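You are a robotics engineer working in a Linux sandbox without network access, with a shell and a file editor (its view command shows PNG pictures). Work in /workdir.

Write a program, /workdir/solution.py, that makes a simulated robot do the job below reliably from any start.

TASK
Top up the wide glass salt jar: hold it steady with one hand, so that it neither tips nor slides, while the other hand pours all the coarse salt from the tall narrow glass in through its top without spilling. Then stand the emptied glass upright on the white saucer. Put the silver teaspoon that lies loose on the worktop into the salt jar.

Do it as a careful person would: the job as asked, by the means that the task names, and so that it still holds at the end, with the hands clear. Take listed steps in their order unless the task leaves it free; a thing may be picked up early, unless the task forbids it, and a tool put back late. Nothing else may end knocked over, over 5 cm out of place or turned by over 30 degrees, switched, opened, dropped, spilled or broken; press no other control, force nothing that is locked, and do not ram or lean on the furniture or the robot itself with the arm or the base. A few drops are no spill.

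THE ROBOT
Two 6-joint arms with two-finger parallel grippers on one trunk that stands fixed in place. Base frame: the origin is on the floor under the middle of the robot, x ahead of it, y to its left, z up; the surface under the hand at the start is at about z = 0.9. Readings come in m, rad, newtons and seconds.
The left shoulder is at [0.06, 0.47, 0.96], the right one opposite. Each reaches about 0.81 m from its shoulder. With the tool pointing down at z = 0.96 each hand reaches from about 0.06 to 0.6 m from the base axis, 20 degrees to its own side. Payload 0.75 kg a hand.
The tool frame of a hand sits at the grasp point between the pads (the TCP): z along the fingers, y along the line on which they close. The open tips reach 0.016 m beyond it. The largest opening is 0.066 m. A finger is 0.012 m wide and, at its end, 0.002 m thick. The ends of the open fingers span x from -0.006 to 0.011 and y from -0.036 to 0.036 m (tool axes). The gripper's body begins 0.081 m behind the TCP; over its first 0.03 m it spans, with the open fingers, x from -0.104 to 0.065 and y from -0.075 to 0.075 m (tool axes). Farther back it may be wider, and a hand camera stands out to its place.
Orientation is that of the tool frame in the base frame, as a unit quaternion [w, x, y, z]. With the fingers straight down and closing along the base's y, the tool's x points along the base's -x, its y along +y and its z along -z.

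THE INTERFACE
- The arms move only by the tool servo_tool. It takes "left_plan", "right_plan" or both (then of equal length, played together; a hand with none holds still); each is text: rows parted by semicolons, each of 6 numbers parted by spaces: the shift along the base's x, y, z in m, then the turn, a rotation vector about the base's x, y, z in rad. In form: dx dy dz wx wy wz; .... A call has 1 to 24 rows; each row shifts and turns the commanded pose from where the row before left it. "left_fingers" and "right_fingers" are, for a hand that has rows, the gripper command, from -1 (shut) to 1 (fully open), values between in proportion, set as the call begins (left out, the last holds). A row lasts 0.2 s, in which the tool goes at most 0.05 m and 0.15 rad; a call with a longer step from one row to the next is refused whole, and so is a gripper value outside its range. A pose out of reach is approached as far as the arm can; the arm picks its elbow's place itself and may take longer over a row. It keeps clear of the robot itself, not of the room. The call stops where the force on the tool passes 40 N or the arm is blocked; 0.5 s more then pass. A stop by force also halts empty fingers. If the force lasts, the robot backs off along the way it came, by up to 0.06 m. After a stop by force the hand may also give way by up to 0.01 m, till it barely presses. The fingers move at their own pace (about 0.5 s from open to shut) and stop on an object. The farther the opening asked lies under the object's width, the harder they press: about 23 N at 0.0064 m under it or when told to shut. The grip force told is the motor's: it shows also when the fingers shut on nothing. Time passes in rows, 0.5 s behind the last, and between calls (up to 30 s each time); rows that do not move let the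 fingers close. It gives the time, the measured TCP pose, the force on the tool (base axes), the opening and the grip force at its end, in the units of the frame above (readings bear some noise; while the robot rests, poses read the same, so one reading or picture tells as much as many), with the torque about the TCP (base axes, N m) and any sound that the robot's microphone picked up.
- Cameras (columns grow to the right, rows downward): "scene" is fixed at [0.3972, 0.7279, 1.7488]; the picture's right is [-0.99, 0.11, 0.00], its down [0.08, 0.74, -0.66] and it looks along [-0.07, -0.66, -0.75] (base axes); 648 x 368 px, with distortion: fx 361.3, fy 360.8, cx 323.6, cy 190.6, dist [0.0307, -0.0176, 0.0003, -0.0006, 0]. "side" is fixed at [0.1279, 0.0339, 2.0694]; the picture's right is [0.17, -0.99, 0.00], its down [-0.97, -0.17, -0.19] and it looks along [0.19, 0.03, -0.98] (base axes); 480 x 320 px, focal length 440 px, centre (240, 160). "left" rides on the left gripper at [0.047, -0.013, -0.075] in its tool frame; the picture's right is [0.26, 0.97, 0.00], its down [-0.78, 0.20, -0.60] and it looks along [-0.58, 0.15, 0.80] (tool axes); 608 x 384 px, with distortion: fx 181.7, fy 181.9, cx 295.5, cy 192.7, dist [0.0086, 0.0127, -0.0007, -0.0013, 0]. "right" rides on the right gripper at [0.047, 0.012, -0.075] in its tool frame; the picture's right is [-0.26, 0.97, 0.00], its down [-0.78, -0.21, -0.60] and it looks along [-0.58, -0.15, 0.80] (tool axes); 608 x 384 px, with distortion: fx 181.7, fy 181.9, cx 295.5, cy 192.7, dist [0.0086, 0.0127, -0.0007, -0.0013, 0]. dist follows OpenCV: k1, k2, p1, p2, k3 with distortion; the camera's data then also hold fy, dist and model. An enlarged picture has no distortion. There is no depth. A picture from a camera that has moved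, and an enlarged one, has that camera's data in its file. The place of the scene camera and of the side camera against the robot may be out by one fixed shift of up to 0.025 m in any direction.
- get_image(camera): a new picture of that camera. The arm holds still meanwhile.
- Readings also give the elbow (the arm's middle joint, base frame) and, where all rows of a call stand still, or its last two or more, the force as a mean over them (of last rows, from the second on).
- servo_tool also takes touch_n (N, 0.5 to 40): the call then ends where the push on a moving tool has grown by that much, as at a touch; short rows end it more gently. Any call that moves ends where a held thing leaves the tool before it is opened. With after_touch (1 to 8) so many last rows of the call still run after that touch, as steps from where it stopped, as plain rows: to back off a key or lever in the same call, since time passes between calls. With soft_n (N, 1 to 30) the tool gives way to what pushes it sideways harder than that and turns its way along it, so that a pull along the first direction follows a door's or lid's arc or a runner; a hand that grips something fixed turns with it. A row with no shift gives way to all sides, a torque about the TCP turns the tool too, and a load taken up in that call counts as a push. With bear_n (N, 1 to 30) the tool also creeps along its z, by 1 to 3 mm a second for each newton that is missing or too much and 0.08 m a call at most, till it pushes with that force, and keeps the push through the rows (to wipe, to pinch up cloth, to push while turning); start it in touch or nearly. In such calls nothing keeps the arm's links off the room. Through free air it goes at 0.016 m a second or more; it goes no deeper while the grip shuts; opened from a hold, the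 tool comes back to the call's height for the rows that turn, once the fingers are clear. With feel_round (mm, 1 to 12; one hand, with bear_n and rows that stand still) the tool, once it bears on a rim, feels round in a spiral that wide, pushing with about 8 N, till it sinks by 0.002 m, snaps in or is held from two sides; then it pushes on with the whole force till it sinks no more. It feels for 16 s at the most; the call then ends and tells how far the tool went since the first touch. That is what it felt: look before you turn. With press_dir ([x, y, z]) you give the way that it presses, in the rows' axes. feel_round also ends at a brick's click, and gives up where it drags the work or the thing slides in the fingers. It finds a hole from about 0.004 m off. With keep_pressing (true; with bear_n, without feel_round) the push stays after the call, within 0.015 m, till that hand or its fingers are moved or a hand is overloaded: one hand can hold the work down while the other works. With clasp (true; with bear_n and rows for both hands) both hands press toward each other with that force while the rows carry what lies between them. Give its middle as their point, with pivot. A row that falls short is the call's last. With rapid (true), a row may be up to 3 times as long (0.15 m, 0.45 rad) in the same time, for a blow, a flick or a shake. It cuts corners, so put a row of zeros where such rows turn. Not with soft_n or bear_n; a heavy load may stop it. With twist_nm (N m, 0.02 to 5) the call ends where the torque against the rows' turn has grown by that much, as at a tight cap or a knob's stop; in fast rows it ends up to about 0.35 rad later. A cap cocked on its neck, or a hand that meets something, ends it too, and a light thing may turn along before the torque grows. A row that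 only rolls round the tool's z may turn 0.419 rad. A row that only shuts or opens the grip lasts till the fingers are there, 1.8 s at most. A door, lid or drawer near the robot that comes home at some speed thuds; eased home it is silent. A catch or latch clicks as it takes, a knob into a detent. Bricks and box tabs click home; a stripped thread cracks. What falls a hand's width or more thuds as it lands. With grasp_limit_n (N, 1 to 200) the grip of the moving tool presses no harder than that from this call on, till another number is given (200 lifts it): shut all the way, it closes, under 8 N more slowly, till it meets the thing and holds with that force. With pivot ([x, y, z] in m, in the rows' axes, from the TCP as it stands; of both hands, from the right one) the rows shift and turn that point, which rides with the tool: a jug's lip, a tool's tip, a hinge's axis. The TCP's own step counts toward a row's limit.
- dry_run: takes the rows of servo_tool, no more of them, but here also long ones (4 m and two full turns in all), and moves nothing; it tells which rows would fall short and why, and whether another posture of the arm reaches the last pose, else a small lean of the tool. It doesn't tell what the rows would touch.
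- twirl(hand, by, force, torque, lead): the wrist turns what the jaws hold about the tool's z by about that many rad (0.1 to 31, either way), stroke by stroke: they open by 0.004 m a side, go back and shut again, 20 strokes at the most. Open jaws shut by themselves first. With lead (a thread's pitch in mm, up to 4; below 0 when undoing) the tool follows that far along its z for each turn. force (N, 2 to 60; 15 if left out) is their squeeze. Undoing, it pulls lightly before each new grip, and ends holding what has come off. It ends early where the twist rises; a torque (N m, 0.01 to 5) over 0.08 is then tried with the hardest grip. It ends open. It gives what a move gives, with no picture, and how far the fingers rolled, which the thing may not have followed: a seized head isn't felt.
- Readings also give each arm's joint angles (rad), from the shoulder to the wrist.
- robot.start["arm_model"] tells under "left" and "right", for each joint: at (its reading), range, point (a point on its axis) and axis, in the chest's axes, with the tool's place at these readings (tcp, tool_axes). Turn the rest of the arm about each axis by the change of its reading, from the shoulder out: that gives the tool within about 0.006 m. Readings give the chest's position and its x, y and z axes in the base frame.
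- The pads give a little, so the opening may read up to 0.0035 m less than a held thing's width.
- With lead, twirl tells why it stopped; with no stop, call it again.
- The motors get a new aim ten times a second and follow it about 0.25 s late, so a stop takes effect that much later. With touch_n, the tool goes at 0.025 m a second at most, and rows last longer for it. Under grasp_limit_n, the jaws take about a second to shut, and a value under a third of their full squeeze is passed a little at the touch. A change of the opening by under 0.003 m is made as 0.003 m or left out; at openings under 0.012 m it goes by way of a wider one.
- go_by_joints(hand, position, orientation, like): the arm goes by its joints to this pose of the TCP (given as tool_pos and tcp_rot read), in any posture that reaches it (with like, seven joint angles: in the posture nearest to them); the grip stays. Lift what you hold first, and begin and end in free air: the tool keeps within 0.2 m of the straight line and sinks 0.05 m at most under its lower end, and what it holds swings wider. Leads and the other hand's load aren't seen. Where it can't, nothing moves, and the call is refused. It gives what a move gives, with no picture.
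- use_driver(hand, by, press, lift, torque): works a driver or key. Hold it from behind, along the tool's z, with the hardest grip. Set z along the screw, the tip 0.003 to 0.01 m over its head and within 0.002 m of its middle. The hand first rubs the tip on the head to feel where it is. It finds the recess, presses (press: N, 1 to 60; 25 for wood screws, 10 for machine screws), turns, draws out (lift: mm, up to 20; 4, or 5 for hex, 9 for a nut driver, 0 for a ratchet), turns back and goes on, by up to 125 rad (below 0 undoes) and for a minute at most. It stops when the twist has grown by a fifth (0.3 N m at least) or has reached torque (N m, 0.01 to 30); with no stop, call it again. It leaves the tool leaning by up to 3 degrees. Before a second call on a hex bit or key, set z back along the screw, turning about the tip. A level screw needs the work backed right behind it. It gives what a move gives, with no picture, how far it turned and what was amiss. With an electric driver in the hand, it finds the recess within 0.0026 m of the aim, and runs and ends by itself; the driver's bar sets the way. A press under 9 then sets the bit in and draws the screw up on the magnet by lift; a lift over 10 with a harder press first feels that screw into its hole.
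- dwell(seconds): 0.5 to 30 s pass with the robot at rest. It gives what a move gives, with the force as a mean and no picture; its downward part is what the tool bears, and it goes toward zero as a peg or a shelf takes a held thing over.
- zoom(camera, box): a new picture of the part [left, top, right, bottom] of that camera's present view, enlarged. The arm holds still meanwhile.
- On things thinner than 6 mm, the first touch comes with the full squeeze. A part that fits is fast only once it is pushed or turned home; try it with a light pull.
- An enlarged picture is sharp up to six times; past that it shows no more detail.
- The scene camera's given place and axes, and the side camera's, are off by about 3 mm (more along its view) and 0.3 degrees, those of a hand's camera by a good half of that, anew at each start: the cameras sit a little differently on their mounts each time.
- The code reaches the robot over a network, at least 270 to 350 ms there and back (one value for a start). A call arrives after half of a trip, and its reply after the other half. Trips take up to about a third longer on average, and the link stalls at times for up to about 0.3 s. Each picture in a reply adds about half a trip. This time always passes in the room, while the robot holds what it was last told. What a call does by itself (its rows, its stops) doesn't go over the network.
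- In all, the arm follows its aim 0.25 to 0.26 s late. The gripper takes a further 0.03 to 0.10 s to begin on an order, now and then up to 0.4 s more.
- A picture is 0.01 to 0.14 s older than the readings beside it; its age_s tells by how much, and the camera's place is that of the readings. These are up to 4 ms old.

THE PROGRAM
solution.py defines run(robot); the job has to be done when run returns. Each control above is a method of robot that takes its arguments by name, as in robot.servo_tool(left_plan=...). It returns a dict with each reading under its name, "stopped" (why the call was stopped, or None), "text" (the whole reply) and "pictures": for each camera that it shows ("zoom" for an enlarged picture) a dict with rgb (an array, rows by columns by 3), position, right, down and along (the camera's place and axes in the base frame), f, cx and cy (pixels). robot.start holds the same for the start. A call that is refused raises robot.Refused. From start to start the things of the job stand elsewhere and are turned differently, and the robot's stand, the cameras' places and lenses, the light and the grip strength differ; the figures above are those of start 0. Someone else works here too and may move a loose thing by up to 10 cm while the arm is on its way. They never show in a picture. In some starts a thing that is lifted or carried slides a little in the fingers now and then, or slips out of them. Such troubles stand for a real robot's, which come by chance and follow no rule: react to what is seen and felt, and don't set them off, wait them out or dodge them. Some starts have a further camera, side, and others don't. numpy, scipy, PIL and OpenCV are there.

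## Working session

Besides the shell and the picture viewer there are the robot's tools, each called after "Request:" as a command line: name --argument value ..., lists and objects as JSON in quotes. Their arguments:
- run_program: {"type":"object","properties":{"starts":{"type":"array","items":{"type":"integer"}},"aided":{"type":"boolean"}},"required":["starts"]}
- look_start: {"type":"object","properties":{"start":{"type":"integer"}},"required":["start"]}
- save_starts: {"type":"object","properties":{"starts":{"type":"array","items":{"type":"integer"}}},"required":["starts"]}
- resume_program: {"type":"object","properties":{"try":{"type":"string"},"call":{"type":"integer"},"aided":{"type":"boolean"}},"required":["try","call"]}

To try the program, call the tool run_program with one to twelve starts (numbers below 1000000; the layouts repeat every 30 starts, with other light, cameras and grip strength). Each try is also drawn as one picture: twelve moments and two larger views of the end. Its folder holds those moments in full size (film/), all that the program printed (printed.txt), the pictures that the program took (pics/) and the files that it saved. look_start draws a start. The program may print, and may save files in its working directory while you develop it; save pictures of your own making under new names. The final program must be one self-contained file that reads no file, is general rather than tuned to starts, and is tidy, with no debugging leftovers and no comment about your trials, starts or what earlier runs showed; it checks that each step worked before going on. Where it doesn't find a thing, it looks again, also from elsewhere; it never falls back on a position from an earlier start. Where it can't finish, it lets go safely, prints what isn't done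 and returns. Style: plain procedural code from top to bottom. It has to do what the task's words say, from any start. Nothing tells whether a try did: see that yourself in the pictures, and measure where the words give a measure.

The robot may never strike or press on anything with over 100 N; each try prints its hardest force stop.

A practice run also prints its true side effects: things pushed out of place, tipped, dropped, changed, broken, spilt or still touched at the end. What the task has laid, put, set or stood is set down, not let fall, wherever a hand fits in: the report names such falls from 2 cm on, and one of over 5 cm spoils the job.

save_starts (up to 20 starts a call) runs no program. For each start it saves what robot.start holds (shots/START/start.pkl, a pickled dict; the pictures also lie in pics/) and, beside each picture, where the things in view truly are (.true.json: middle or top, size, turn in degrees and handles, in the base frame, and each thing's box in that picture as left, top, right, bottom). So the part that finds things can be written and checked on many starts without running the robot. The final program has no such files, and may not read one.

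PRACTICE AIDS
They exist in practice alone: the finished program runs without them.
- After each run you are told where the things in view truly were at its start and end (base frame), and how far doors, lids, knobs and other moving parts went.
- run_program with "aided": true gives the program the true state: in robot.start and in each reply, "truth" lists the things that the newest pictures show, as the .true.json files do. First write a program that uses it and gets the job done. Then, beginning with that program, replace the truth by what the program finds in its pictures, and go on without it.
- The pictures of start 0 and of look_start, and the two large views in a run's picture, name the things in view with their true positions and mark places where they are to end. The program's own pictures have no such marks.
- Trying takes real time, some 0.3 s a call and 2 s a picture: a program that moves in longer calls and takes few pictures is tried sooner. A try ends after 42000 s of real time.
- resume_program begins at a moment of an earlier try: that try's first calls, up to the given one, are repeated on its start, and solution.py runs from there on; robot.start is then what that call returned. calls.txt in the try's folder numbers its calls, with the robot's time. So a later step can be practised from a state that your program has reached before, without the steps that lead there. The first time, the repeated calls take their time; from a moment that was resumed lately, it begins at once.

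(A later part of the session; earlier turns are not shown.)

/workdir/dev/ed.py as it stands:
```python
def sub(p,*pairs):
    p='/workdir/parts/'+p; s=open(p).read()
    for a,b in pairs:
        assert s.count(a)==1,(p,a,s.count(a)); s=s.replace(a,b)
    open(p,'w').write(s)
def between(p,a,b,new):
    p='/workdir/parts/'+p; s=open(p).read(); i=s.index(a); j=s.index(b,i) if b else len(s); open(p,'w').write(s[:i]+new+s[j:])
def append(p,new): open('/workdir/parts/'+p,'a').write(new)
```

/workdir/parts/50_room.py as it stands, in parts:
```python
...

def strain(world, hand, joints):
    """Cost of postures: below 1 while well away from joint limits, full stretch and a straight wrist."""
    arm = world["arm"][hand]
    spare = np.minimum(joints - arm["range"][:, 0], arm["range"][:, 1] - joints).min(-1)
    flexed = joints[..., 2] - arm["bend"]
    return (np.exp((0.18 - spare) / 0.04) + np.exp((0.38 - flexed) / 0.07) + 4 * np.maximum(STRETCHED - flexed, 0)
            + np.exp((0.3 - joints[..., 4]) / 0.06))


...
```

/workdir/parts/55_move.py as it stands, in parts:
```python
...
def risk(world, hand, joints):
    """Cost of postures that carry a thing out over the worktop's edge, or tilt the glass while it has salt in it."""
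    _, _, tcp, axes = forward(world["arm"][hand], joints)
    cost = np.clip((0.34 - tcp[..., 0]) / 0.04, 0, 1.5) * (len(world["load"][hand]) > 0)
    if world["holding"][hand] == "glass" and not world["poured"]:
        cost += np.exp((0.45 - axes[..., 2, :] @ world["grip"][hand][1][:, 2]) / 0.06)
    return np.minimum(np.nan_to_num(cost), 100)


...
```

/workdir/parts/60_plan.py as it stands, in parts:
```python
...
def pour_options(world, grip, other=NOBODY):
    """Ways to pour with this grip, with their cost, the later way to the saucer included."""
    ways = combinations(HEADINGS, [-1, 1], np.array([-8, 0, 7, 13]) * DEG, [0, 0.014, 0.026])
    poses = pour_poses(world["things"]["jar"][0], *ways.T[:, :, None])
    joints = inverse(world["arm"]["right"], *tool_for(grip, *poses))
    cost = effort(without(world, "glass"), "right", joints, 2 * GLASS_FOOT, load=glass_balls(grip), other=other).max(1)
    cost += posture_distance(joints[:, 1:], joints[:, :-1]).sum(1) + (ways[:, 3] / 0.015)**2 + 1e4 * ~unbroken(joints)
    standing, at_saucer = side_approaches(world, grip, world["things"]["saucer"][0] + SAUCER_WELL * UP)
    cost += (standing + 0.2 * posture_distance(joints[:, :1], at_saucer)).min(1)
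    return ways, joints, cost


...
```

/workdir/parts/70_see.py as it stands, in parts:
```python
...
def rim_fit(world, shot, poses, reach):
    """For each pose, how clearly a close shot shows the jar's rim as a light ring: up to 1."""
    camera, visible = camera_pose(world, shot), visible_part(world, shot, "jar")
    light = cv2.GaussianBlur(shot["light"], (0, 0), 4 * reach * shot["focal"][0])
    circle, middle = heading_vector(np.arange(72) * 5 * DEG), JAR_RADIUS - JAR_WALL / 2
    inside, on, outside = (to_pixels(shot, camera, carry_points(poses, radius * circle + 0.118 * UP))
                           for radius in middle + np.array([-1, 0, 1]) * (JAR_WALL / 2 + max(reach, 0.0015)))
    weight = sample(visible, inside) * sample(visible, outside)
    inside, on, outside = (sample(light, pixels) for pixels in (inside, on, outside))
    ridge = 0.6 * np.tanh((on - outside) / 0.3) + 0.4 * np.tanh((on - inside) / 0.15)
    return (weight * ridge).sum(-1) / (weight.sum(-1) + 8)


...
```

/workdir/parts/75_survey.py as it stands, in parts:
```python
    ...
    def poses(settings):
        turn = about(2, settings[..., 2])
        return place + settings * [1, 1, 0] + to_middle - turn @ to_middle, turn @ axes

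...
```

```bash
cd /workdir/dev; python3 - <<'E'
from ed import *
sub('70_see.py',('(weight.sum(-1) + 8)','(weight.sum(-1) + 15)'))
sub('55_move.py',('''np.clip((0.34 - tcp[..., 0]) / 0.04, 0, 1.5) * (len''','''over_edge(tcp) * (len'''))
sub('50_room.py',('''def strain(''','''def over_edge(places):
    """Cost of holding a thing at these places, if they are near or beyond the worktop's front edge."""
    return np.clip((0.34 - places[..., 0]) / 0.04, 0, 1.5)


def strain('''))
sub('60_plan.py',('''    standing, at_saucer = side''','''    cost += 1.5 * over_edge(poses[0]).max(1)
    standing, at_saucer = side'''))
E
cd ..; ./build.sh; cd dev; (python3 fake.py $(seq 0 14) > /tmp/fa.txt 2>&1 &  sleep 5; python3 fake.py $(seq 15 29) > /tmp/fb.txt 2>&1; wait); cat /tmp/fa.txt /tmp/fb.txt
```

```text
1702 solution.py
0 OK  rows 601 gap 8 tip_glass tilt 11 thL 0.82 thR 1.37 | g6 h38 p18 way[30, -1, 13, 14] sp a-12 p86 in7 18s
1 OK  rows 645 gap 8 lay_spoon tilt 5 thL 0.92 thR 0.78 | g4 h-38 p24 way[38, -1, 13, 14] sp a-34 p75 in3 23s
2 OK  rows 689 gap 8 lay_spoon tilt 14 thL 0.73 thR 0.42 | g8 h-38 p24 way[60, 1, 0, 26] sp a-34 p75 in3 13s
3 OK  rows 625 gap 8 lay_spoon tilt 3 thL 0.92 thR 0.95 | g4 h-7 p24 way[30, -1, 13, 14] sp a-34 p75 in3 19s
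4 OK  rows 599 gap 8 tip_glass tilt 2 thL 0.81 thR 0.51 | g6 h-15 p24 way[30, -1, 7, 14] sp a-38 p75 in2 17s
5 OK  rows 640 gap 8 tip_glass tilt 18 thL 0.72 thR 1.09 | g7 h82 p24 way[22, -1, 13, 14] sp a-38 p75 in2 20s
6 OK  rows 564 gap 7 tip_glass tilt 2 thL 0.54 thR 0.76 | g5 h68 p24 way[98, 1, 7, 14] sp a-38 p75 in3 13s
7 OK  rows 586 gap 8 tip_glass tilt 4 thL 0.56 thR 1.16 | g4 h-7 p24 way[22, -1, 13, 14] sp a-38 p75 in2 16s
8 OK  rows 621 gap 8 tip_glass tilt 12 thL 0.81 thR 1.29 | g5 h15 p24 way[30, -1, 13, 14] sp a-12 p86 in7 16s
9 OK  rows 590 gap 8 tip_glass tilt 6 thL 0.89 thR 1.15 | g4 h-7 p24 way[30, -1, 13, 14] sp a-38 p60 in2 24s
10 OK  rows 586 gap 8 tip_glass tilt 7 thL 0.82 thR 1.17 | g4 h0 p24 way[15, -1, 13, 14] sp a-38 p75 in2 18s
11 OK  rows 598 gap 8 lay_spoon tilt 3 thL 0.92 thR 0.77 | g4 h-23 p24 way[30, -1, 13, 14] sp a-34 p75 in3 19s
12 OK  rows 617 gap 4 lay_spoon tilt 2 thL 0.89 thR 1.04 | g4 h-38 p24 way[15, -1, 13, 14] sp a-35 p86 in4 20s
13 OK  rows 594 gap 8 tip_glass tilt 5 thL 0.53 thR 1.31 | g4 h-23 p24 way[15, -1, 13, 14] sp a-38 p75 in2 17s
14 OK  rows 585 gap 7 tip_glass tilt 8 thL 0.57 thR 0.90 | g5 h52 p24 way[90, 1, 7, 14] sp a-34 p75 in6 12s
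15 OK  rows 628 gap 8 tip_glass tilt 4 thL 0.68 thR 1.22 | g4 h-23 p24 way[22, -1, 13, 14] sp a-38 p75 in3 14s
16 OK  rows 606 gap 8 lay_spoon tilt 2 thL 0.60 thR 0.97 | g4 h-38 p24 way[15, -1, 13, 14] sp a-34 p75 in3 19s
17 OK  rows 584 gap 8 tip_glass tilt 6 thL 0.74 thR 1.15 | g4 h-15 p24 way[15, -1, 13, 14] sp a-38 p75 in2 18s
18 OK  rows 581 gap 8 tip_glass tilt 8 thL 0.57 thR 1.36 | g5 h-23 p24 way[22, -1, 13, 14] sp a-38 p75 in3 14s
19 OK  rows 583 gap 6 lay_spoon tilt 6 thL 0.37 thR 0.80 | g14 h75 p24 way[98, 1, 0, 26] sp a-30 p86 in11 11s
20 OK  rows 576 gap 8 tip_glass tilt 2 thL 0.92 thR 0.73 | g4 h-15 p24 way[38, -1, 7, 14] sp a-38 p60 in2 23s
21 OK  rows 554 gap 6 take_spoo tilt 3 thL 0.81 thR 1.21 | g4 h0 p24 way[15, -1, 13, 14] sp a-17 p86 in7 16s
22 OK  rows 590 gap 8 tip_glass tilt 3 thL 0.67 thR 1.00 | g4 h-23 p24 way[22, -1, 13, 14] sp a-38 p75 in3 14s
23 OK  rows 622 gap 7 tip_glass tilt 13 thL 0.52 thR 0.94 | g6 h82 p24 way[15, -1, 13, 14] sp a-38 p75 in3 14s
24 OK  rows 601 gap 8 tip_glass tilt 4 thL 0.53 thR 0.93 | g4 h-30 p24 way[22, -1, 13, 14] sp a-38 p75 in3 14s
25 OK  rows 601 gap 8 lay_spoon tilt 8 thL 0.79 thR 1.00 | g4 h-23 p24 way[15, -1, 13, 14] sp a-34 p75 in3 18s
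26 OK  rows 583 gap 8 tip_glass tilt 7 thL 0.92 thR 1.38 | g4 h7 p24 way[30, -1, 13, 14] sp a-38 p75 in2 21s
27 OK  rows 601 gap 6 tip_glass tilt 11 thL 0.92 thR 0.47 | g8 h-15 p6 way[45, -1, 0, 14] sp a-38 p75 in2 16s
28 OK  rows 577 gap 8 tip_glass tilt 6 thL 0.66 thR 1.31 | g5 h15 p24 way[22, -1, 13, 14] sp a-38 p75 in3 13s
29 OK  rows 596 gap 8 tip_glass tilt 2 thL 0.68 thR 0.65 | g5 h-38 p24 way[22, -1, 13, 14] sp a-38 p75 in3 14s
```

```bash
cd /workdir; ls; ls parts dev runs | head -120; cat build.sh; wc -l parts/* solution.py
```

```text
build.sh
dev
dump.py
montage.py
parts
pics
runs
shots
solution.py
start0
v
dev:
cl.py
clutter_1.npy
clutter_19.npy
clutter_2.npy
clutter_5.npy
d1.py
d2.py
design.py
e1.py
e2.py
e3.py
e4.py
e5.py
ed.py
est.py
exp2.py
exp3.py
exp_common.py
f2.py
f3.py
f4.py
f5.py
fake.py
fl.py
g1.py
g2.py
g3.py
g4.py
gp.py
gv.py
gw.py
j1.py
jr.py
jv.py
kin.py
layouts.py
lead.py
lr.py
marks.py
mk2.py
mktest.py
mo.py
mont.py
montage.py
off.py
ov.py
p1.py
p2.py
p3.py
parts_v1
reg.py
sg.py
sg2.py
show.py
sk.py
slips.py
sp1.py
t1.py
t2.py
t3.py
t4.py
t5.py
t6.py
t7.py
t8.py
t9.py
t_grip.py
t_sink.py
t_slip.py
trace.py
wrap.py
x1.py

parts:
10_head.py
20_kin.py
30_cam.py
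40_cal.py
50_room.py
55_move.py
60_plan.py
65_spoon.py
70_see.py
75_survey.py
80_job.py
85_spoonjob.py

runs:
003_start0
004_start0
004_start13
005_start6
006_start1
007_start1
007_start3
008_start1
008_start19
008_start2
008_start5
009_start1
009_start19
009_start2
009_start27
009_start5
010_start19
011_start19
012_start19
013_start1
014_start1
015_start0
015_start19
015_start2
015_start21
015_start4
015_start8
016_start19
017_start19
018_start19
019_start19
#!/bin/bash
cd /workdir
if [ "$1" = final ]; then cat parts/*.py > solution.py; else cat parts/*.py dev/wrap.py > solution.py; fi
python3 -c "import solution" && wc -l solution.py; rm -rf __pycache__
    16 parts/10_head.py
    80 parts/20_kin.py
    75 parts/30_cam.py
   119 parts/40_cal.py
   149 parts/50_room.py
   194 parts/55_move.py
   199 parts/60_plan.py
    73 parts/65_spoon.py
   166 parts/70_see.py
   137 parts/75_survey.py
   274 parts/80_job.py
   165 parts/85_spoonjob.py
  1702 solution.py
  3349 total
```

```bash
cd /workdir; cat parts/10_head* parts/20_kin* parts/30_cam* parts/40_cal*
```

```text
"""Top up the salt jar, stand the emptied glass on the saucer, put the teaspoon into the jar.

Lengths are in metres and angles in radians, in the robot's base frame.  A pose is a pair
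(position, axes).  The dict `world` holds all that the program has found out so far.
"""
import cv2
import numpy as np
from scipy import ndimage
from scipy.spatial import cKDTree
from scipy.spatial.transform import Rotation

TOP = 0.9                                   # height of the worktop
HANDS = ("left", "right")
UP = np.array([0.0, 0.0, 1.0])
DEG = np.pi / 180


# ---------------------------------------------------------------- arm geometry

def about(axis, angle):
    """Rotation matrices about the coordinate axis 0, 1 or 2."""
    angle = np.asarray(angle, float)
    i, j = (axis + 1) % 3, (axis + 2) % 3
    turn = np.zeros(angle.shape + (3, 3))
    turn[..., axis, axis] = 1
    turn[..., i, i] = turn[..., j, j] = np.cos(angle)
    turn[..., j, i] = np.sin(angle)
    turn[..., i, j] = -np.sin(angle)
    return turn


def from_rotvec(vector):
    return Rotation.from_rotvec(vector).as_matrix()


def to_rotvec(turn):
    return Rotation.from_matrix(turn).as_rotvec()


def heading_vector(angle):
    return np.stack([np.cos(angle), np.sin(angle), np.zeros_like(angle)], -1)


def combinations(*choices):
    """One row for each way of taking a value from every list."""
    return np.stack(np.meshgrid(*choices), -1).reshape(-1, len(choices))


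def tool_axes(heading, pitch, roll=0.0):
    """Axes of a tool that points along `heading`, `pitch` below the level."""
    return about(2, heading) @ about(1, np.pi / 2 + pitch) @ about(2, roll)


def read_arm(start, hand):
    """Link lengths, joint senses and ranges of one arm, from the robot's own model."""
    model = start["arm_model"][hand]
    used = [i for i, (low, high) in enumerate(model["range"]) if high > low]
    point = np.array(model["point"])[used] + start["chest position"]
    tcp = np.array(model["tcp"]) + start["chest position"]
    upper, fore = point[2] - point[1], point[4] - point[2]
    sense = np.ones(6)
    sense[[0, 3, 5]] = np.sign(model["axis"][0][2])
    return {"used": used, "sense": sense, "shoulder": point[1],
            "upper": np.linalg.norm(upper), "fore": np.linalg.norm(fore),
            "hand": np.linalg.norm(tcp - point[4]),
            "bend": np.arctan2(upper[0], upper[2]) - model["at"][1],
            "range": np.sort(np.array(model["range"])[used] * sense[:, None], axis=1)}


def forward(arm, joints):
    """Elbow, wrist, TCP and tool axes at these joint angles."""
    waist, shoulder, elbow, fore_roll, wrist_bend, roll = np.moveaxis(joints, -1, 0)
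    base = about(2, waist)
    elbow_at = arm["shoulder"] + arm["upper"] * (base @ about(1, shoulder + arm["bend"]))[..., 2]
    forearm = base @ about(1, shoulder + elbow)
    wrist_at = elbow_at + arm["fore"] * forearm[..., 2]
    axes = forearm @ about(2, fore_roll) @ about(1, wrist_bend) @ about(2, roll)
    return elbow_at, wrist_at, wrist_at + arm["hand"] * axes[..., 2], axes


def inverse(arm, position, axes):
    """Joint angles (elbow up) for these poses; NaN where one is out of reach."""
    wrist = position - arm["hand"] * axes[..., 2] - arm["shoulder"]
    upper, fore = arm["upper"], arm["fore"]
    span = np.linalg.norm(wrist, axis=-1)
    span = np.where((span < upper + fore) & (span > 0.05), span, np.nan)
    waist = np.arctan2(wrist[..., 1], wrist[..., 0])
    lean = np.arccos(wrist[..., 2] / span)
    shoulder = lean - np.arccos((upper**2 + span**2 - fore**2) / (2 * upper * span)) - arm["bend"]
    forearm = lean + np.arccos((fore**2 + span**2 - upper**2) / (2 * fore * span))
    rest = np.swapaxes(about(2, waist) @ about(1, forearm), -1, -2) @ axes
    return np.stack([waist, shoulder, forearm - shoulder,
                     np.arctan2(rest[..., 1, 2], rest[..., 0, 2]),
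                     np.arccos(np.clip(rest[..., 2, 2], -1, 1)),
                     np.arctan2(rest[..., 2, 1], -rest[..., 2, 0])], -1)


# ---------------------------------------------------------------- cameras

# The calibration is one vector: for each arm its joints' offsets, for each camera the error
# of its mount (shift, turn), and the shift that the fixed cameras have in common.
OFFSETS = {"left": slice(0, 6), "right": slice(6, 12)}
MOUNTS = {"left": slice(12, 18), "right": slice(18, 24), "scene": slice(24, 30), "side": slice(30, 36)}
COMMON_SHIFT = slice(36, 39)
CALIBRATION_SPREAD = np.r_[np.tile([0.01, 0.01, 0.01, 0.035, 0.035, 0.045], 2),
                           np.tile([0.002] * 3 + [0.003] * 3, 2),
                           np.tile([0.004] * 3 + [0.006] * 3, 2), [0.012] * 3]
GREENNESS = np.array([-0.7, 1, -0.3], np.float32)


def make_shot(world, camera, picture):
    """A picture with its camera's data and the robot's posture at that time."""
    left, _, right = np.linalg.svd(np.array([picture[k] for k in ("right", "down", "along")]).T)
    rgb = np.asarray(picture["rgb"], np.float32)
    return {"camera": camera, "light": np.log(rgb.mean(-1) + 12), "green": np.log(rgb + 30) @ GREENNESS,
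            "place": np.array(picture["position"], float), "axes": left @ right,
            "focal": np.array([picture["f"], picture.get("fy", picture["f"])]),
            "centre": np.array([picture["cx"], picture["cy"]]) - 0.5,
            "dist": np.array(picture.get("dist", np.zeros(5)), float),
            "joints": dict(world["joints"]), "opening": dict(world["opening"])}


def camera_pose(world, shot, calibration=None):
    """Where the camera of a shot truly was."""
    calibration = world["calibration"] if calibration is None else calibration
    camera = shot["camera"]
    shift, turn = np.split(calibration[MOUNTS[camera]], 2)
    if camera not in HANDS:
        return shot["place"] + shift + calibration[COMMON_SHIFT], from_rotvec(turn) @ shot["axes"]
    joints = shot["joints"][camera]
    _, _, tcp, axes = forward(world["arm"][camera], np.array([joints, joints + calibration[OFFSETS[camera]]]))
    return (tcp[1] + axes[1] @ (axes[0].T @ (shot["place"] - tcp[0]) + shift),
            axes[1] @ from_rotvec(turn) @ axes[0].T @ shot["axes"])


def to_pixels(shot, pose, points):
    """Pixels of points; far outside the picture for those behind or beside the camera."""
    local = (points - pose[0]) @ pose[1]
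    ahead = np.hypot(local[..., 0], local[..., 1]) < 2.3 * local[..., 2]
    depth = np.where(ahead, local[..., 2], 1.0)
    x, y = local[..., 0] / depth, local[..., 1] / depth
    if shot["dist"].any():
        k1, k2, p1, p2, k3 = shot["dist"]
        r2 = x * x + y * y
        scale = 1 + r2 * (k1 + r2 * (k2 + r2 * k3))
        x, y = (x * scale + 2 * p1 * x * y + p2 * (r2 + 2 * x * x),
                y * scale + 2 * p2 * x * y + p1 * (r2 + 2 * y * y))
    pixels = np.stack([x, y], -1) * shot["focal"] + shot["centre"]
    return np.where(ahead[..., None], pixels, -1e4).astype(np.float32)


def pixel_rays(shot, pixels):
    """Unit rays through pixels, in the camera's axes."""
    flat = cv2.undistortPoints(((pixels - shot["centre"]) / shot["focal"]).reshape(-1, 1, 2), np.eye(3), shot["dist"])
    rays = np.concatenate([flat.reshape(pixels.shape), np.ones(pixels.shape[:-1] + (1,))], -1)
    return rays / np.linalg.norm(rays, axis=-1, keepdims=True)


def sample(image, pixels):
    """The image's values at these pixels; 0 outside it."""
    flat = pixels.reshape(-1, 2)
    rows = np.pad(flat, ((0, -len(flat) % 1024), (0, 0))).reshape(-1, 1024, 2)
    values = cv2.remap(image, rows, None, cv2.INTER_LINEAR)
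    return values.reshape((-1,) + image.shape[2:])[:len(flat)].reshape(pixels.shape[:-1] + image.shape[2:])


def on_level(pose, rays, height=TOP):
    """Where rays, given in the camera's axes, meet a level plane."""
    along = rays @ pose[1].T
    return pose[0] + along * ((height - pose[0][2]) / along[..., 2:])


# ---------------------------------------------------------------- calibration by the worktop's speckle

CELL = 0.00125                              # one cell of a plan view of the worktop
PLAN = np.stack(np.meshgrid(np.arange(0.14, 0.82, CELL), np.arange(-0.62, 0.68, CELL), [TOP],
                            indexing="ij"), -1)[:, :, 0].astype(np.float32)
PATCH = 18                                  # half the side of a matched patch, in cells


def blur_within(image, mask, sigma):
    weight = mask.astype(np.float32)
    return cv2.GaussianBlur(image * weight, (0, 0), sigma) / (cv2.GaussianBlur(weight, (0, 0), sigma) + 1e-4)


def plan_view(world, shot):
    """The bare worktop's speckle in a shot, seen from above, and how coarsely each cell is seen."""
    pose = camera_pose(world, shot)
    pixels = to_pixels(shot, pose, PLAN)
    rays = PLAN - pose[0].astype(np.float32)
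    coarse = (rays @ pose[1][:, 2]) * np.linalg.norm(rays, axis=-1) / (shot["focal"][0] * (pose[0][2] - TOP))
    seen = (sample(open_view(world, shot), pixels) > 0.99) & (coarse < 0.006)
    if not seen.any():
        return np.zeros(seen.shape, np.float32), np.full(seen.shape, np.inf)
    light = sample(shot["light"], pixels)
    middle = seen & (np.abs(PLAN[..., 0] - 0.47) < 0.2) & (np.abs(PLAN[..., 1]) < 0.45)
    level = np.percentile(light[middle if middle.any() else seen], 40)
    smooth = blur_within(light, seen, 1.0)
    speckle = smooth - blur_within(light, seen, 6.0)
    foreign = seen & ((smooth > level + 0.85) | (smooth < level - 0.7) | (np.abs(speckle) > 0.55))
    bare = seen & (cv2.dilate(foreign.astype(np.uint8), np.ones((7, 7), np.uint8)) == 0)
    speckle = np.clip(smooth - blur_within(light, bare, 6.0), -0.2, 0.3) * bare
    return speckle, np.where(bare, coarse, np.inf)


def worktop_map(world, camera):
    """The plan views of a fixed camera's survey shots, joined."""
    speckle, finest = np.zeros(PLAN.shape[:2], np.float32), np.full(PLAN.shape[:2], np.inf)
    for shot in world["survey"][camera]:
        view, coarse = plan_view(world, shot)
        better = coarse < finest
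        speckle[better], finest[better] = view[better], coarse[better]
    pose = camera_pose(world, shot)
    return {"shot": shot, "pose": pose, "speckle": speckle, "bare": np.isfinite(finest)}


def match_patches(view, bare, chart, reach):
    """Worktop points of a plan view, and where the same speckle lies in a map."""
    cover = cv2.blur((bare & chart["bare"]).astype(np.float32), (2 * PATCH + 1,) * 2)
    wide = PATCH + reach
    usable = np.zeros(bare.shape, bool)
    usable[wide:-wide, wide:-wide] = cover[wide:-wide, wide:-wide] > 0.85
    step = max(10, int(np.sqrt(usable.sum() / 120)))
    here, there = [], []
    for i, j in np.argwhere(usable[::step, ::step]) * step:
        fit = cv2.matchTemplate(chart["speckle"][i - wide:i + wide + 1, j - wide:j + wide + 1],
                                view[i - PATCH:i + PATCH + 1, j - PATCH:j + PATCH + 1], cv2.TM_CCOEFF_NORMED)
        _, best, _, (b, a) = cv2.minMaxLoc(fit)
        if best < 0.5 or min(a, b) == 0 or max(a, b) == 2 * reach:
            continue
        sides = np.array([fit[[a - 1, a + 1], b], fit[a, [b - 1, b + 1]]])
        bend = 2 * best - sides.sum(1)
        if bend.min() > 0.02:
            peak = np.array([a, b]) - reach + (sides[:, 1] - sides[:, 0]) / (2 * bend)
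            here.append(PLAN[i, j])
            there.append(PLAN[i, j] + np.r_[CELL * peak, 0])
    here, there = np.array(here).reshape(-1, 3), np.array(there).reshape(-1, 3)
    apart = np.linalg.norm(here[:, None] - here, axis=-1)
    differ = np.linalg.norm((there - here)[:, None] - (there - here), axis=-1)
    agreed = ((apart < 0.1) & (differ < 0.002 + 0.1 * apart)).sum(1) > np.maximum(3, 0.5 * (apart < 0.1).sum(1))
    return here[agreed], there[agreed]


def link_to_maps(world, shot, reach):
    """Tie a shot to the fixed cameras by the speckle that both show; return the number of ties."""
    view, coarse = plan_view(world, shot)
    pose = camera_pose(world, shot)
    shot["ties"] = []
    for camera, chart in world["maps"].items():
        if camera != shot["camera"]:
            here, there = match_patches(view, np.isfinite(coarse), chart, reach)
            if len(here) >= 6:
                shot["ties"].append(((here - pose[0]) @ pose[1], chart["shot"],
                                     (there - chart["pose"][0]) @ chart["pose"][1]))
    return sum(len(tie[0]) for tie in shot["ties"])


def tie_gaps(world, shot, calibration=None):
    """How far apart the two rays of each of a shot's ties meet the worktop."""
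    pose = camera_pose(world, shot, calibration)
    return np.concatenate([np.zeros((0, 2))] + [
        (on_level(pose, rays) - on_level(camera_pose(world, other, calibration), other_rays))[:, :2]
        for rays, other, other_rays in shot["ties"]])


def fit_calibration(world):
    """The calibration under which all ties close best (reweighted Gauss-Newton steps)."""
    count = len(CALIBRATION_SPREAD)
    for tolerance in (0.02, 0.006, 0.002, 0.001):
        now = world["calibration"]
        normal, slope = np.eye(count), now / CALIBRATION_SPREAD
        for shot in world["tied"]:
            gaps = tie_gaps(world, shot)
            weight = 20 / (len(gaps) + 20) / (1 + (gaps**2).sum(1) / tolerance**2) / 0.001**2
            change = np.array([(tie_gaps(world, shot, now + 0.01 * step) - gaps).ravel() / 0.01
                               for step in np.diag(CALIBRATION_SPREAD)])
            normal += (change * np.repeat(weight, 2)) @ change.T
            slope += (change * np.repeat(weight, 2)) @ gaps.ravel()
        world["calibration"] = now - np.linalg.solve(normal, slope) * CALIBRATION_SPREAD


def calibrate(world, shots, reaches):
    """Add shots to the calibration, matching them anew with ever smaller search ranges."""
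    world["tied"] += shots
    for reach in reaches:
        world["maps"] = {camera: worktop_map(world, camera) for camera in world["survey"]}
        for shot in shots:
            link_to_maps(world, shot, reach)
        fit_calibration(world)
```

```bash
cd /workdir; cat parts/50_room* parts/55_move*
```

```text
# ---------------------------------------------------------------- room for the arms

JAR_RADIUS, JAR_HEIGHT, JAR_WALL = 0.063, 0.119, 0.005
GLASS_RADIUS, GLASS_FOOT, GLASS_HEIGHT = 0.031, 0.026, 0.125
SAUCER_RADIUS, SAUCER_HEIGHT, SAUCER_WELL = 0.062, 0.014, 0.0065
SPOON_LENGTH = 0.135
OPEN = 0.066
CLUTTER_HEIGHT = 0.15                       # assumed at most for whatever else stands on the worktop
HEADROOM = 0.5                              # under the wall cupboards
STRETCHED = 0.8                             # with a straighter elbow the joints' friction reads as a large force
VOXEL = 0.01
SPACE = np.stack(np.meshgrid(np.arange(0.14, 0.82, VOXEL), np.arange(-0.62, 0.68, VOXEL),
                             TOP + np.arange(0.01, 0.3, VOXEL), indexing="ij"), -1)

# The round things as tubes: inner radius, outer radius, height.
TUBES = {"jar": (JAR_RADIUS - JAR_WALL, JAR_RADIUS, JAR_HEIGHT), "glass": (0, GLASS_RADIUS, GLASS_HEIGHT),
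         "saucer": (0, SAUCER_RADIUS, SAUCER_HEIGHT)}

# Bodies as balls (x, y, z, radius) in the tool's frame; a finger's y counts from its pad.
FINGER = np.array([[0.002, 0.003, 0.011, 0.005], [-0.005, 0.005, 0, 0.006], [0.007, 0.005, 0, 0.006],
                   [-0.010, 0.008, -0.015, 0.008], [0.009, 0.008, -0.015, 0.008],
                   [-0.014, 0.011, -0.030, 0.011], [0.009, 0.011, -0.030, 0.011],
                   [-0.019, 0.014, -0.048, 0.014], [0.011, 0.014, -0.048, 0.014], [-0.005, 0.012, -0.068, 0.02]])
PALM = np.array([[-0.005, y, -0.088, 0.022] for y in np.linspace(-0.06, 0.06, 5)]
                + [[0.048, 0, -0.084, 0.021], [0.025, 0, -0.1, 0.02], [-0.01, 0, -0.116, 0.035],
                   [-0.055, 0, -0.12, 0.025], [-0.086, 0, -0.114, 0.032],
                   [0, 0, -0.155, 0.035], [0, 0, -0.2, 0.04]])
NO_LOAD = np.zeros((0, 4))


def carry_points(pose, points):
    """Points given in the frame of each pose, in the frame that the poses are given in."""
    return pose[0][..., None, :] + points @ np.swapaxes(pose[1], -1, -2)


def arm_balls(arm, joints, opening, load=NO_LOAD):
    """Centres and radii of the balls that make up an arm: first the fingers, then its load."""
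    elbow, wrist, tcp, axes = forward(arm, joints)
    finger = FINGER + [0, opening / 2, 0, 0]
    rigid = np.vstack([finger, finger * [1, -1, 1, 1], load, PALM])
    links = [start[..., None, :] + np.linspace(0, 0.8, 5)[:, None] * (end - start)[..., None, :]
             for start, end in ((elbow, wrist), (elbow, arm["shoulder"]))]
    return (np.concatenate([carry_points((tcp, axes), rigid[:, :3])] + links, -2).astype(np.float32),
            np.r_[rigid[:, 3], [0.045] * 10].astype(np.float32))


def open_view(world, shot):
    """Mask of the pixels of a shot that no arm hides."""
    rows, columns = shot["light"].shape
    grid = np.stack(np.meshgrid(np.arange(0, columns, 4), np.arange(0, rows, 4)), -1).astype(np.float32) + 1.5
    rays = pixel_rays(shot, grid)
    place, axes = camera_pose(world, shot)
    hidden = np.zeros(grid.shape[:2], bool)
    for hand in HANDS:
        joints = shot["joints"][hand] + world["calibration"][OFFSETS[hand]]
        centres, radii = arm_balls(world["arm"][hand], joints, shot["opening"][hand])
        if hand == shot["camera"]:
            centres, radii = centres[:2 * len(FINGER)], radii[:2 * len(FINGER)] + 0.001
        else:
            radii = radii + 0.012
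        local = (centres - place) @ axes
        hidden |= (rays @ local.T > np.sqrt(np.maximum((local**2).sum(1) - radii**2, 0))).any(-1)
    mask = cv2.resize((~hidden).astype(np.float32), (columns, rows), interpolation=cv2.INTER_LINEAR)
    return np.pad(mask[2:-2, 2:-2], 2)


def clutter_distances(occupied):
    occupied = occupied & (SPACE[..., 2] < TOP + CLUTTER_HEIGHT) & (SPACE[..., 0] > 0.28)
    return (ndimage.distance_transform_edt(~occupied) * VOXEL).astype(np.float32)


def map_clutter(world, shots):
    """Whatever else stands about: the space through which no shot sees bare worktop or a thing of the job."""
    occupied = np.ones(SPACE.shape[:3], bool)
    for shot in shots:
        eye = camera_pose(world, shot)[0]
        known = (np.isfinite(plan_view(world, shot)[1]) | (PLAN[..., 0] < 0.3)).astype(np.uint8)
        for name, (thing, _) in world["things"].items():
            _, radius, top = TUBES.get(name, (0, SPOON_LENGTH / 2, 0))
            for height in np.linspace(0, top, 8):
                spread = (eye[2] - TOP) / (eye[2] - TOP - height)
                centre = (eye + spread * (thing - eye) - PLAN[0, 0])[1::-1] / CELL
                cv2.circle(known, np.rint(centre).astype(int), int((spread * radius + 0.015) / CELL), 1, -1)
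        known = cv2.morphologyEx(known, cv2.MORPH_CLOSE, np.ones((11, 11), np.uint8))
        landing = eye + (SPACE - eye) * (eye[2] - TOP) / np.maximum(eye[2] - SPACE[..., 2:], 1e-3)
        occupied &= sample(known, ((landing - PLAN[0, 0])[..., 1::-1] / CELL).astype(np.float32)) == 0
    world["clutter"] = clutter_distances(occupied)


def ball_gaps(centres, others, other_radii):
    """Distance from each centre to the nearest of some other balls."""
    gaps = np.full(centres.shape[:-1], np.inf, np.float32)
    for radius in np.unique(other_radii):
        nearest = cKDTree(others[..., other_radii == radius, :].reshape(-1, 3))
        gaps = np.minimum(gaps, nearest.query(centres, distance_upper_bound=0.15)[0] - radius)
    return gaps


def clearance(world, hand, joints, opening, load=NO_LOAD, touching=(), other=None):
    """Least gap between an arm and the room.  Fingers and load may come near what is named in `touching`.

    The other arm counts where it is now, unless `other` gives its balls.
    """
    centres, radii = arm_balls(world["arm"][hand], joints, opening, load)
    height = centres[..., 2] - TOP
    voxels = np.clip(np.rint((centres - SPACE[0, 0, 0]) / VOXEL), 0, np.array(SPACE.shape[:3]) - 1).astype(int)
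    gaps = {"worktop": height,
            "cupboards": np.maximum(HEADROOM - height, 0.5 - centres[..., 0]),
            "clutter": world["clutter"][voxels[..., 0], voxels[..., 1], voxels[..., 2]]}
    for name, (inner, outer, top) in TUBES.items():
        if name in world["things"]:
            foot, axes = world["things"][name]
            local = (centres - foot) @ axes
            apart, along = np.hypot(local[..., 0], local[..., 1]), local[..., 2]
            gaps[name] = np.hypot(apart - np.clip(apart, inner, outer), along - np.clip(along, 0, top))
    if other is None:
        twin = HANDS[1 - HANDS.index(hand)]
        other = arm_balls(world["arm"][twin], true_joints(world, twin), world["opening"][twin], world["load"][twin])
    gaps["arm"] = ball_gaps(centres, *other) - 0.008
    for name in touching:
        if name in gaps:
            gaps[name][..., :2 * len(FINGER) + len(load)] = 1
    return (np.min(list(gaps.values()), 0) - radii).min(-1)


def over_edge(places):
    """Cost of holding a thing at these places, if they are near or beyond the worktop's front edge."""
    return np.clip((0.34 - places[..., 0]) / 0.04, 0, 1.5)


def strain(world, hand, joints):
    """Cost of postures: below 1 while well away from joint limits, full stretch and a straight wrist."""
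    arm = world["arm"][hand]
    spare = np.minimum(joints - arm["range"][:, 0], arm["range"][:, 1] - joints).min(-1)
    flexed = joints[..., 2] - arm["bend"]
    return (np.exp((0.18 - spare) / 0.04) + np.exp((0.38 - flexed) / 0.07) + 4 * np.maximum(STRETCHED - flexed, 0)
            + np.exp((0.3 - joints[..., 4]) / 0.06))


def effort(world, hand, joints, opening, margin=0.008, **details):
    """Cost of postures from strain and from gaps narrower than `margin`; large where out of reach."""
    cost = np.full(joints.shape[:-1], 1e4)
    fair = strain(world, hand, joints) < 1e3
    if fair.any():
        tight = (margin - clearance(world, hand, joints[fair], opening, **details)) / (0.5 * margin)
        cost[fair] = strain(world, hand, joints[fair]) + np.where(tight < 3, np.exp(np.minimum(tight, 3)), 7 * tight)
    return cost


# ---------------------------------------------------------------- moving

FRICTION = np.array([0.003, 0.014, 0.011, 0.003, 0.005, 0.003])    # how far each joint trails its aim
SAG = np.array([0, -0.007, -0.007, 0, 0, 0])                       # and how far its weight pulls it off
TOUCH = 12                                                         # newtons of push that friction does not explain


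def take_readings(world, reply):
    for hand in HANDS:
        arm = world["arm"][hand]
        world["joints"][hand] = np.array(reply[hand + "_joint angles"])[arm["used"]] * arm["sense"]
        world["opening"][hand] = reply[hand + "_opening"]
        world["push"][hand] = reply[hand + "_contact_force"][2]


def true_joints(world, hand):
    return world["joints"][hand] + world["calibration"][OFFSETS[hand]]


def tool_pose(world, hand):
    return forward(world["arm"][hand], true_joints(world, hand))[2:]


def steps_between(arm, joints):
    """Shift and turn of the tool from each posture to the next."""
    _, _, tcp, axes = forward(arm, joints)
    return np.hstack([np.diff(tcp, axis=0), to_rotvec(axes[1:] @ np.swapaxes(axes[:-1], -1, -2))])


def rows_needed(steps):
    return np.maximum(np.linalg.norm(steps[:, :3], axis=1) / 0.045, np.linalg.norm(steps[:, 3:], axis=1) / 0.14)


def play_rows(robot, world, hand, rows, **options):
    """Send rows to the servo, in as many calls as it takes; False if one was cut short."""
    for part in np.array_split(rows, -(-len(rows) // 24)):
        plan = "; ".join(" ".join(f"{value:.6f}" for value in row) for row in part)
        reply = robot.servo_tool(**{hand + "_plan": plan}, **options)
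        take_readings(world, reply)
        world["stop"] = reply["stopped"] or ""
        if world["stop"] or "out of reach" in reply["text"]:
            world["aim"][hand] = world["joints"][hand]
            return False
    return True


def aim_along(robot, world, hand, aims):
    """Take the joints' aim through these values; False if the arm was stopped."""
    steps = steps_between(world["arm"][hand], np.vstack([world["aim"][hand], aims]))
    parts = np.maximum(np.ceil(rows_needed(steps)), 1).astype(int)
    world["aim"][hand] = aims[-1]
    return play_rows(robot, world, hand, np.repeat(steps / parts[:, None], parts, axis=0))


def lead_through(robot, world, hand, path, pace, boldness):
    """Move through postures, as they are read, leading each joint by a share of its friction."""
    length = np.maximum(rows_needed(steps_between(world["arm"][hand], path)), np.abs(np.diff(path, axis=0)).max(1) / 0.2)
    along = np.r_[0, np.cumsum(length + 1e-6)]
    count = int(np.ceil(along[-1] / pace)) + 2
    speeds = np.minimum(np.minimum(np.arange(count), np.arange(count)[::-1]) + 1, 3)
    marks = np.r_[0, np.cumsum(speeds)] * along[-1] / speeds.sum()
    path = np.array([np.interp(marks, along, joint) for joint in path.T]).T
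    aims, lead, sag = [], world["aim"][hand] - path[0], world["sag"][hand]
    low, high = sag - boldness * FRICTION, sag + boldness * FRICTION
    for before, after in zip(path, path[1:]):
        lead = np.clip(lead + 6 * (after - before), np.minimum(lead, low), np.maximum(lead, high))
        aims.append(after + lead)
    if not aim_along(robot, world, hand, aims + aims[-1:]):
        return False
    led = (np.abs(lead - sag) > 0.99 * FRICTION) & (np.abs(path[-1] - path[0]) > 0.01)
    learnt = aims[-1] - world["joints"][hand] - FRICTION * np.sign(lead - sag)
    world["sag"][hand] = np.where(led, np.clip(learnt, SAG - 0.025, SAG + 0.025), sag)
    return True


def unbroken(path):
    """Whether all postures of a path are in reach, with no flip of the wrist between them."""
    return np.abs(np.diff(path, axis=-2)).max((-1, -2)) < 1.1


def follow(robot, world, hand, path, pace=0.7, boldness=1.0):
    """Move through a list of true postures; False if that can't be done or the arm was stopped.

    A stretched arm that is stopped by force goes on more slowly, since friction alone can cause that.
    """
    path = np.vstack([true_joints(world, hand), path]) - world["calibration"][OFFSETS[hand]]
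    for slowing in (1, 0.6, 0.4, 0.4):
        if unbroken(path) and lead_through(robot, world, hand, path, slowing * pace, boldness):
            return True
        now = world["joints"][hand]
        if not unbroken(path) or "force" not in world["stop"] or now[2] - world["arm"][hand]["bend"] > STRETCHED:
            break
        detours = np.linalg.norm(path[:-1] - now, axis=1) + np.linalg.norm(path[1:] - now, axis=1)
        path = np.vstack([now, path[1 + (detours - np.linalg.norm(np.diff(path, axis=0), axis=1)).argmin():]])
    return False


def settle(robot, world, hand, pose, within):
    """Take out what is left between the tool and a pose close by."""
    for boldness in (0.4, 0.6, 0.8):
        if np.linalg.norm(tool_pose(world, hand)[0] - pose[0]) < within:
            break
        if not follow(robot, world, hand, inverse(world["arm"][hand], *pose), boldness=boldness):
            return False
    return True


def relax(robot, world, hand):
    """Take the lead off the joints, so that the arm rests where it is and does not creep."""
    return aim_along(robot, world, hand, [world["joints"][hand] + world["sag"][hand]])


def go_straight(robot, world, hand, pose, pace=0.35, within=np.inf):
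    """Move the tool in a straight line; False if that is out of reach or the arm was stopped."""
    position, axes = tool_pose(world, hand)
    share = np.linspace(0, 1, 13)[1:, None]
    path = inverse(world["arm"][hand], position + share * (pose[0] - position),
                   from_rotvec(share * to_rotvec(pose[1] @ axes.T)) @ axes)
    return follow(robot, world, hand, path, pace) and settle(robot, world, hand, pose, within)


def raised(pose, height):
    return pose[0] + height * UP, pose[1]


def shift_aim(robot, world, hand, height):
    arm = world["arm"][hand]
    aim = inverse(arm, *raised(forward(arm, world["aim"][hand])[2:], height))
    return unbroken([world["aim"][hand], aim]) and aim_along(robot, world, hand, [aim])


def sink_to_touch(robot, world, hand, pose, gap, step=0.002):
    """Sink toward a pose, the last `gap` in small steps, till the hand touches down; False if it doesn't.

    It has touched when it stalls with more push than the joints' friction takes up; it then eases off.
    """
    if not go_straight(robot, world, hand, raised(pose, gap), 0.15):
        return False
    heights = [tool_pose(world, hand)[0][2]]
    while len(heights) < 30 and heights[-1] > pose[0][2] - 0.02 and shift_aim(robot, world, hand, -step):
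        heights.append(tool_pose(world, hand)[0][2])
        if len(heights) > 2 and heights[-3] - heights[-1] < 0.6 * step and world["push"][hand] > TOUCH:
            return shift_aim(robot, world, hand, 1.7 * step)
    return False


def set_fingers(robot, world, hand, opening, force=200):
    options = {hand + "_fingers": float(np.clip(2 * opening / OPEN - 1, -1, 1)), "grasp_limit_n": force}
    play_rows(robot, world, hand, np.zeros((1, 6)), **options)
    return world["opening"][hand]


def risk(world, hand, joints):
    """Cost of postures that carry a thing out over the worktop's edge, or tilt the glass while it has salt in it."""
    _, _, tcp, axes = forward(world["arm"][hand], joints)
    cost = over_edge(tcp) * (len(world["load"][hand]) > 0)
    if world["holding"][hand] == "glass" and not world["poured"]:
        cost += np.exp((0.45 - axes[..., 2, :] @ world["grip"][hand][1][:, 2]) / 0.06)
    return np.minimum(np.nan_to_num(cost), 100)


def find_route(world, hand, start, goal, postures, spread):
    """A smooth and clear path between two settings, which `postures` turns into joint angles; or None."""
    share = np.linspace(0, 1, 26)[:, None]
    blend = np.hstack([(1 - share)**3, 3 * share * (1 - share)**2, 3 * share**2 * (1 - share), share**3])
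    best = np.array([start, (2 * start + goal) / 3, (start + 2 * goal) / 3, goal])
    random, free = np.random.default_rng(0), np.linspace(0, 1, 60)[:, None, None] * np.array([0, 1, 1, 0])[:, None]
    for scales in ((1, 1), (2, 2, 2, 1), (3, 3, 3, 3, 2, 1)):
        for scale in scales + (0.6, 0.3, 0.15):
            curves = best + scale * spread * free * random.normal(size=(60, 4, len(start)))
            paths = postures(blend @ curves)
            cost = effort(world, hand, paths, world["opening"][hand], 0.02, load=world["load"][hand])
            cost += risk(world, hand, paths)
            steps = np.nan_to_num(np.linalg.norm(np.diff(paths, axis=1) * [1, 1, 1, 0.4, 0.4, 0.3], axis=-1), nan=1)
            total = (steps * (1 + cost[:, 1:] + cost[:, :-1])).sum(1) + 1e3 * (steps > 0.3).sum(1)
            best, path, worst = curves[total.argmin()], paths[total.argmin()], cost[total.argmin()]
        if total.min() < 1e3 and worst.max() < max(6, 1.2 * worst[[0, -1]].max()):
            return path


def route_to(world, hand, pose):
    """Any clear path of a hand to a pose; or None."""
    joints = inverse(world["arm"][hand], *pose)
    if np.isfinite(joints).all():
        return find_route(world, hand, true_joints(world, hand), joints, lambda settings: settings,
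                          np.array([0.3, 0.5, 0.5, 0.3, 0.5, 0.2]))


def travel(robot, world, hand, pose):
    """Take a hand to a pose by any clear way; False if there is none or the arm was stopped."""
    path = route_to(world, hand, pose)
    return path is not None and follow(robot, world, hand, path)
```

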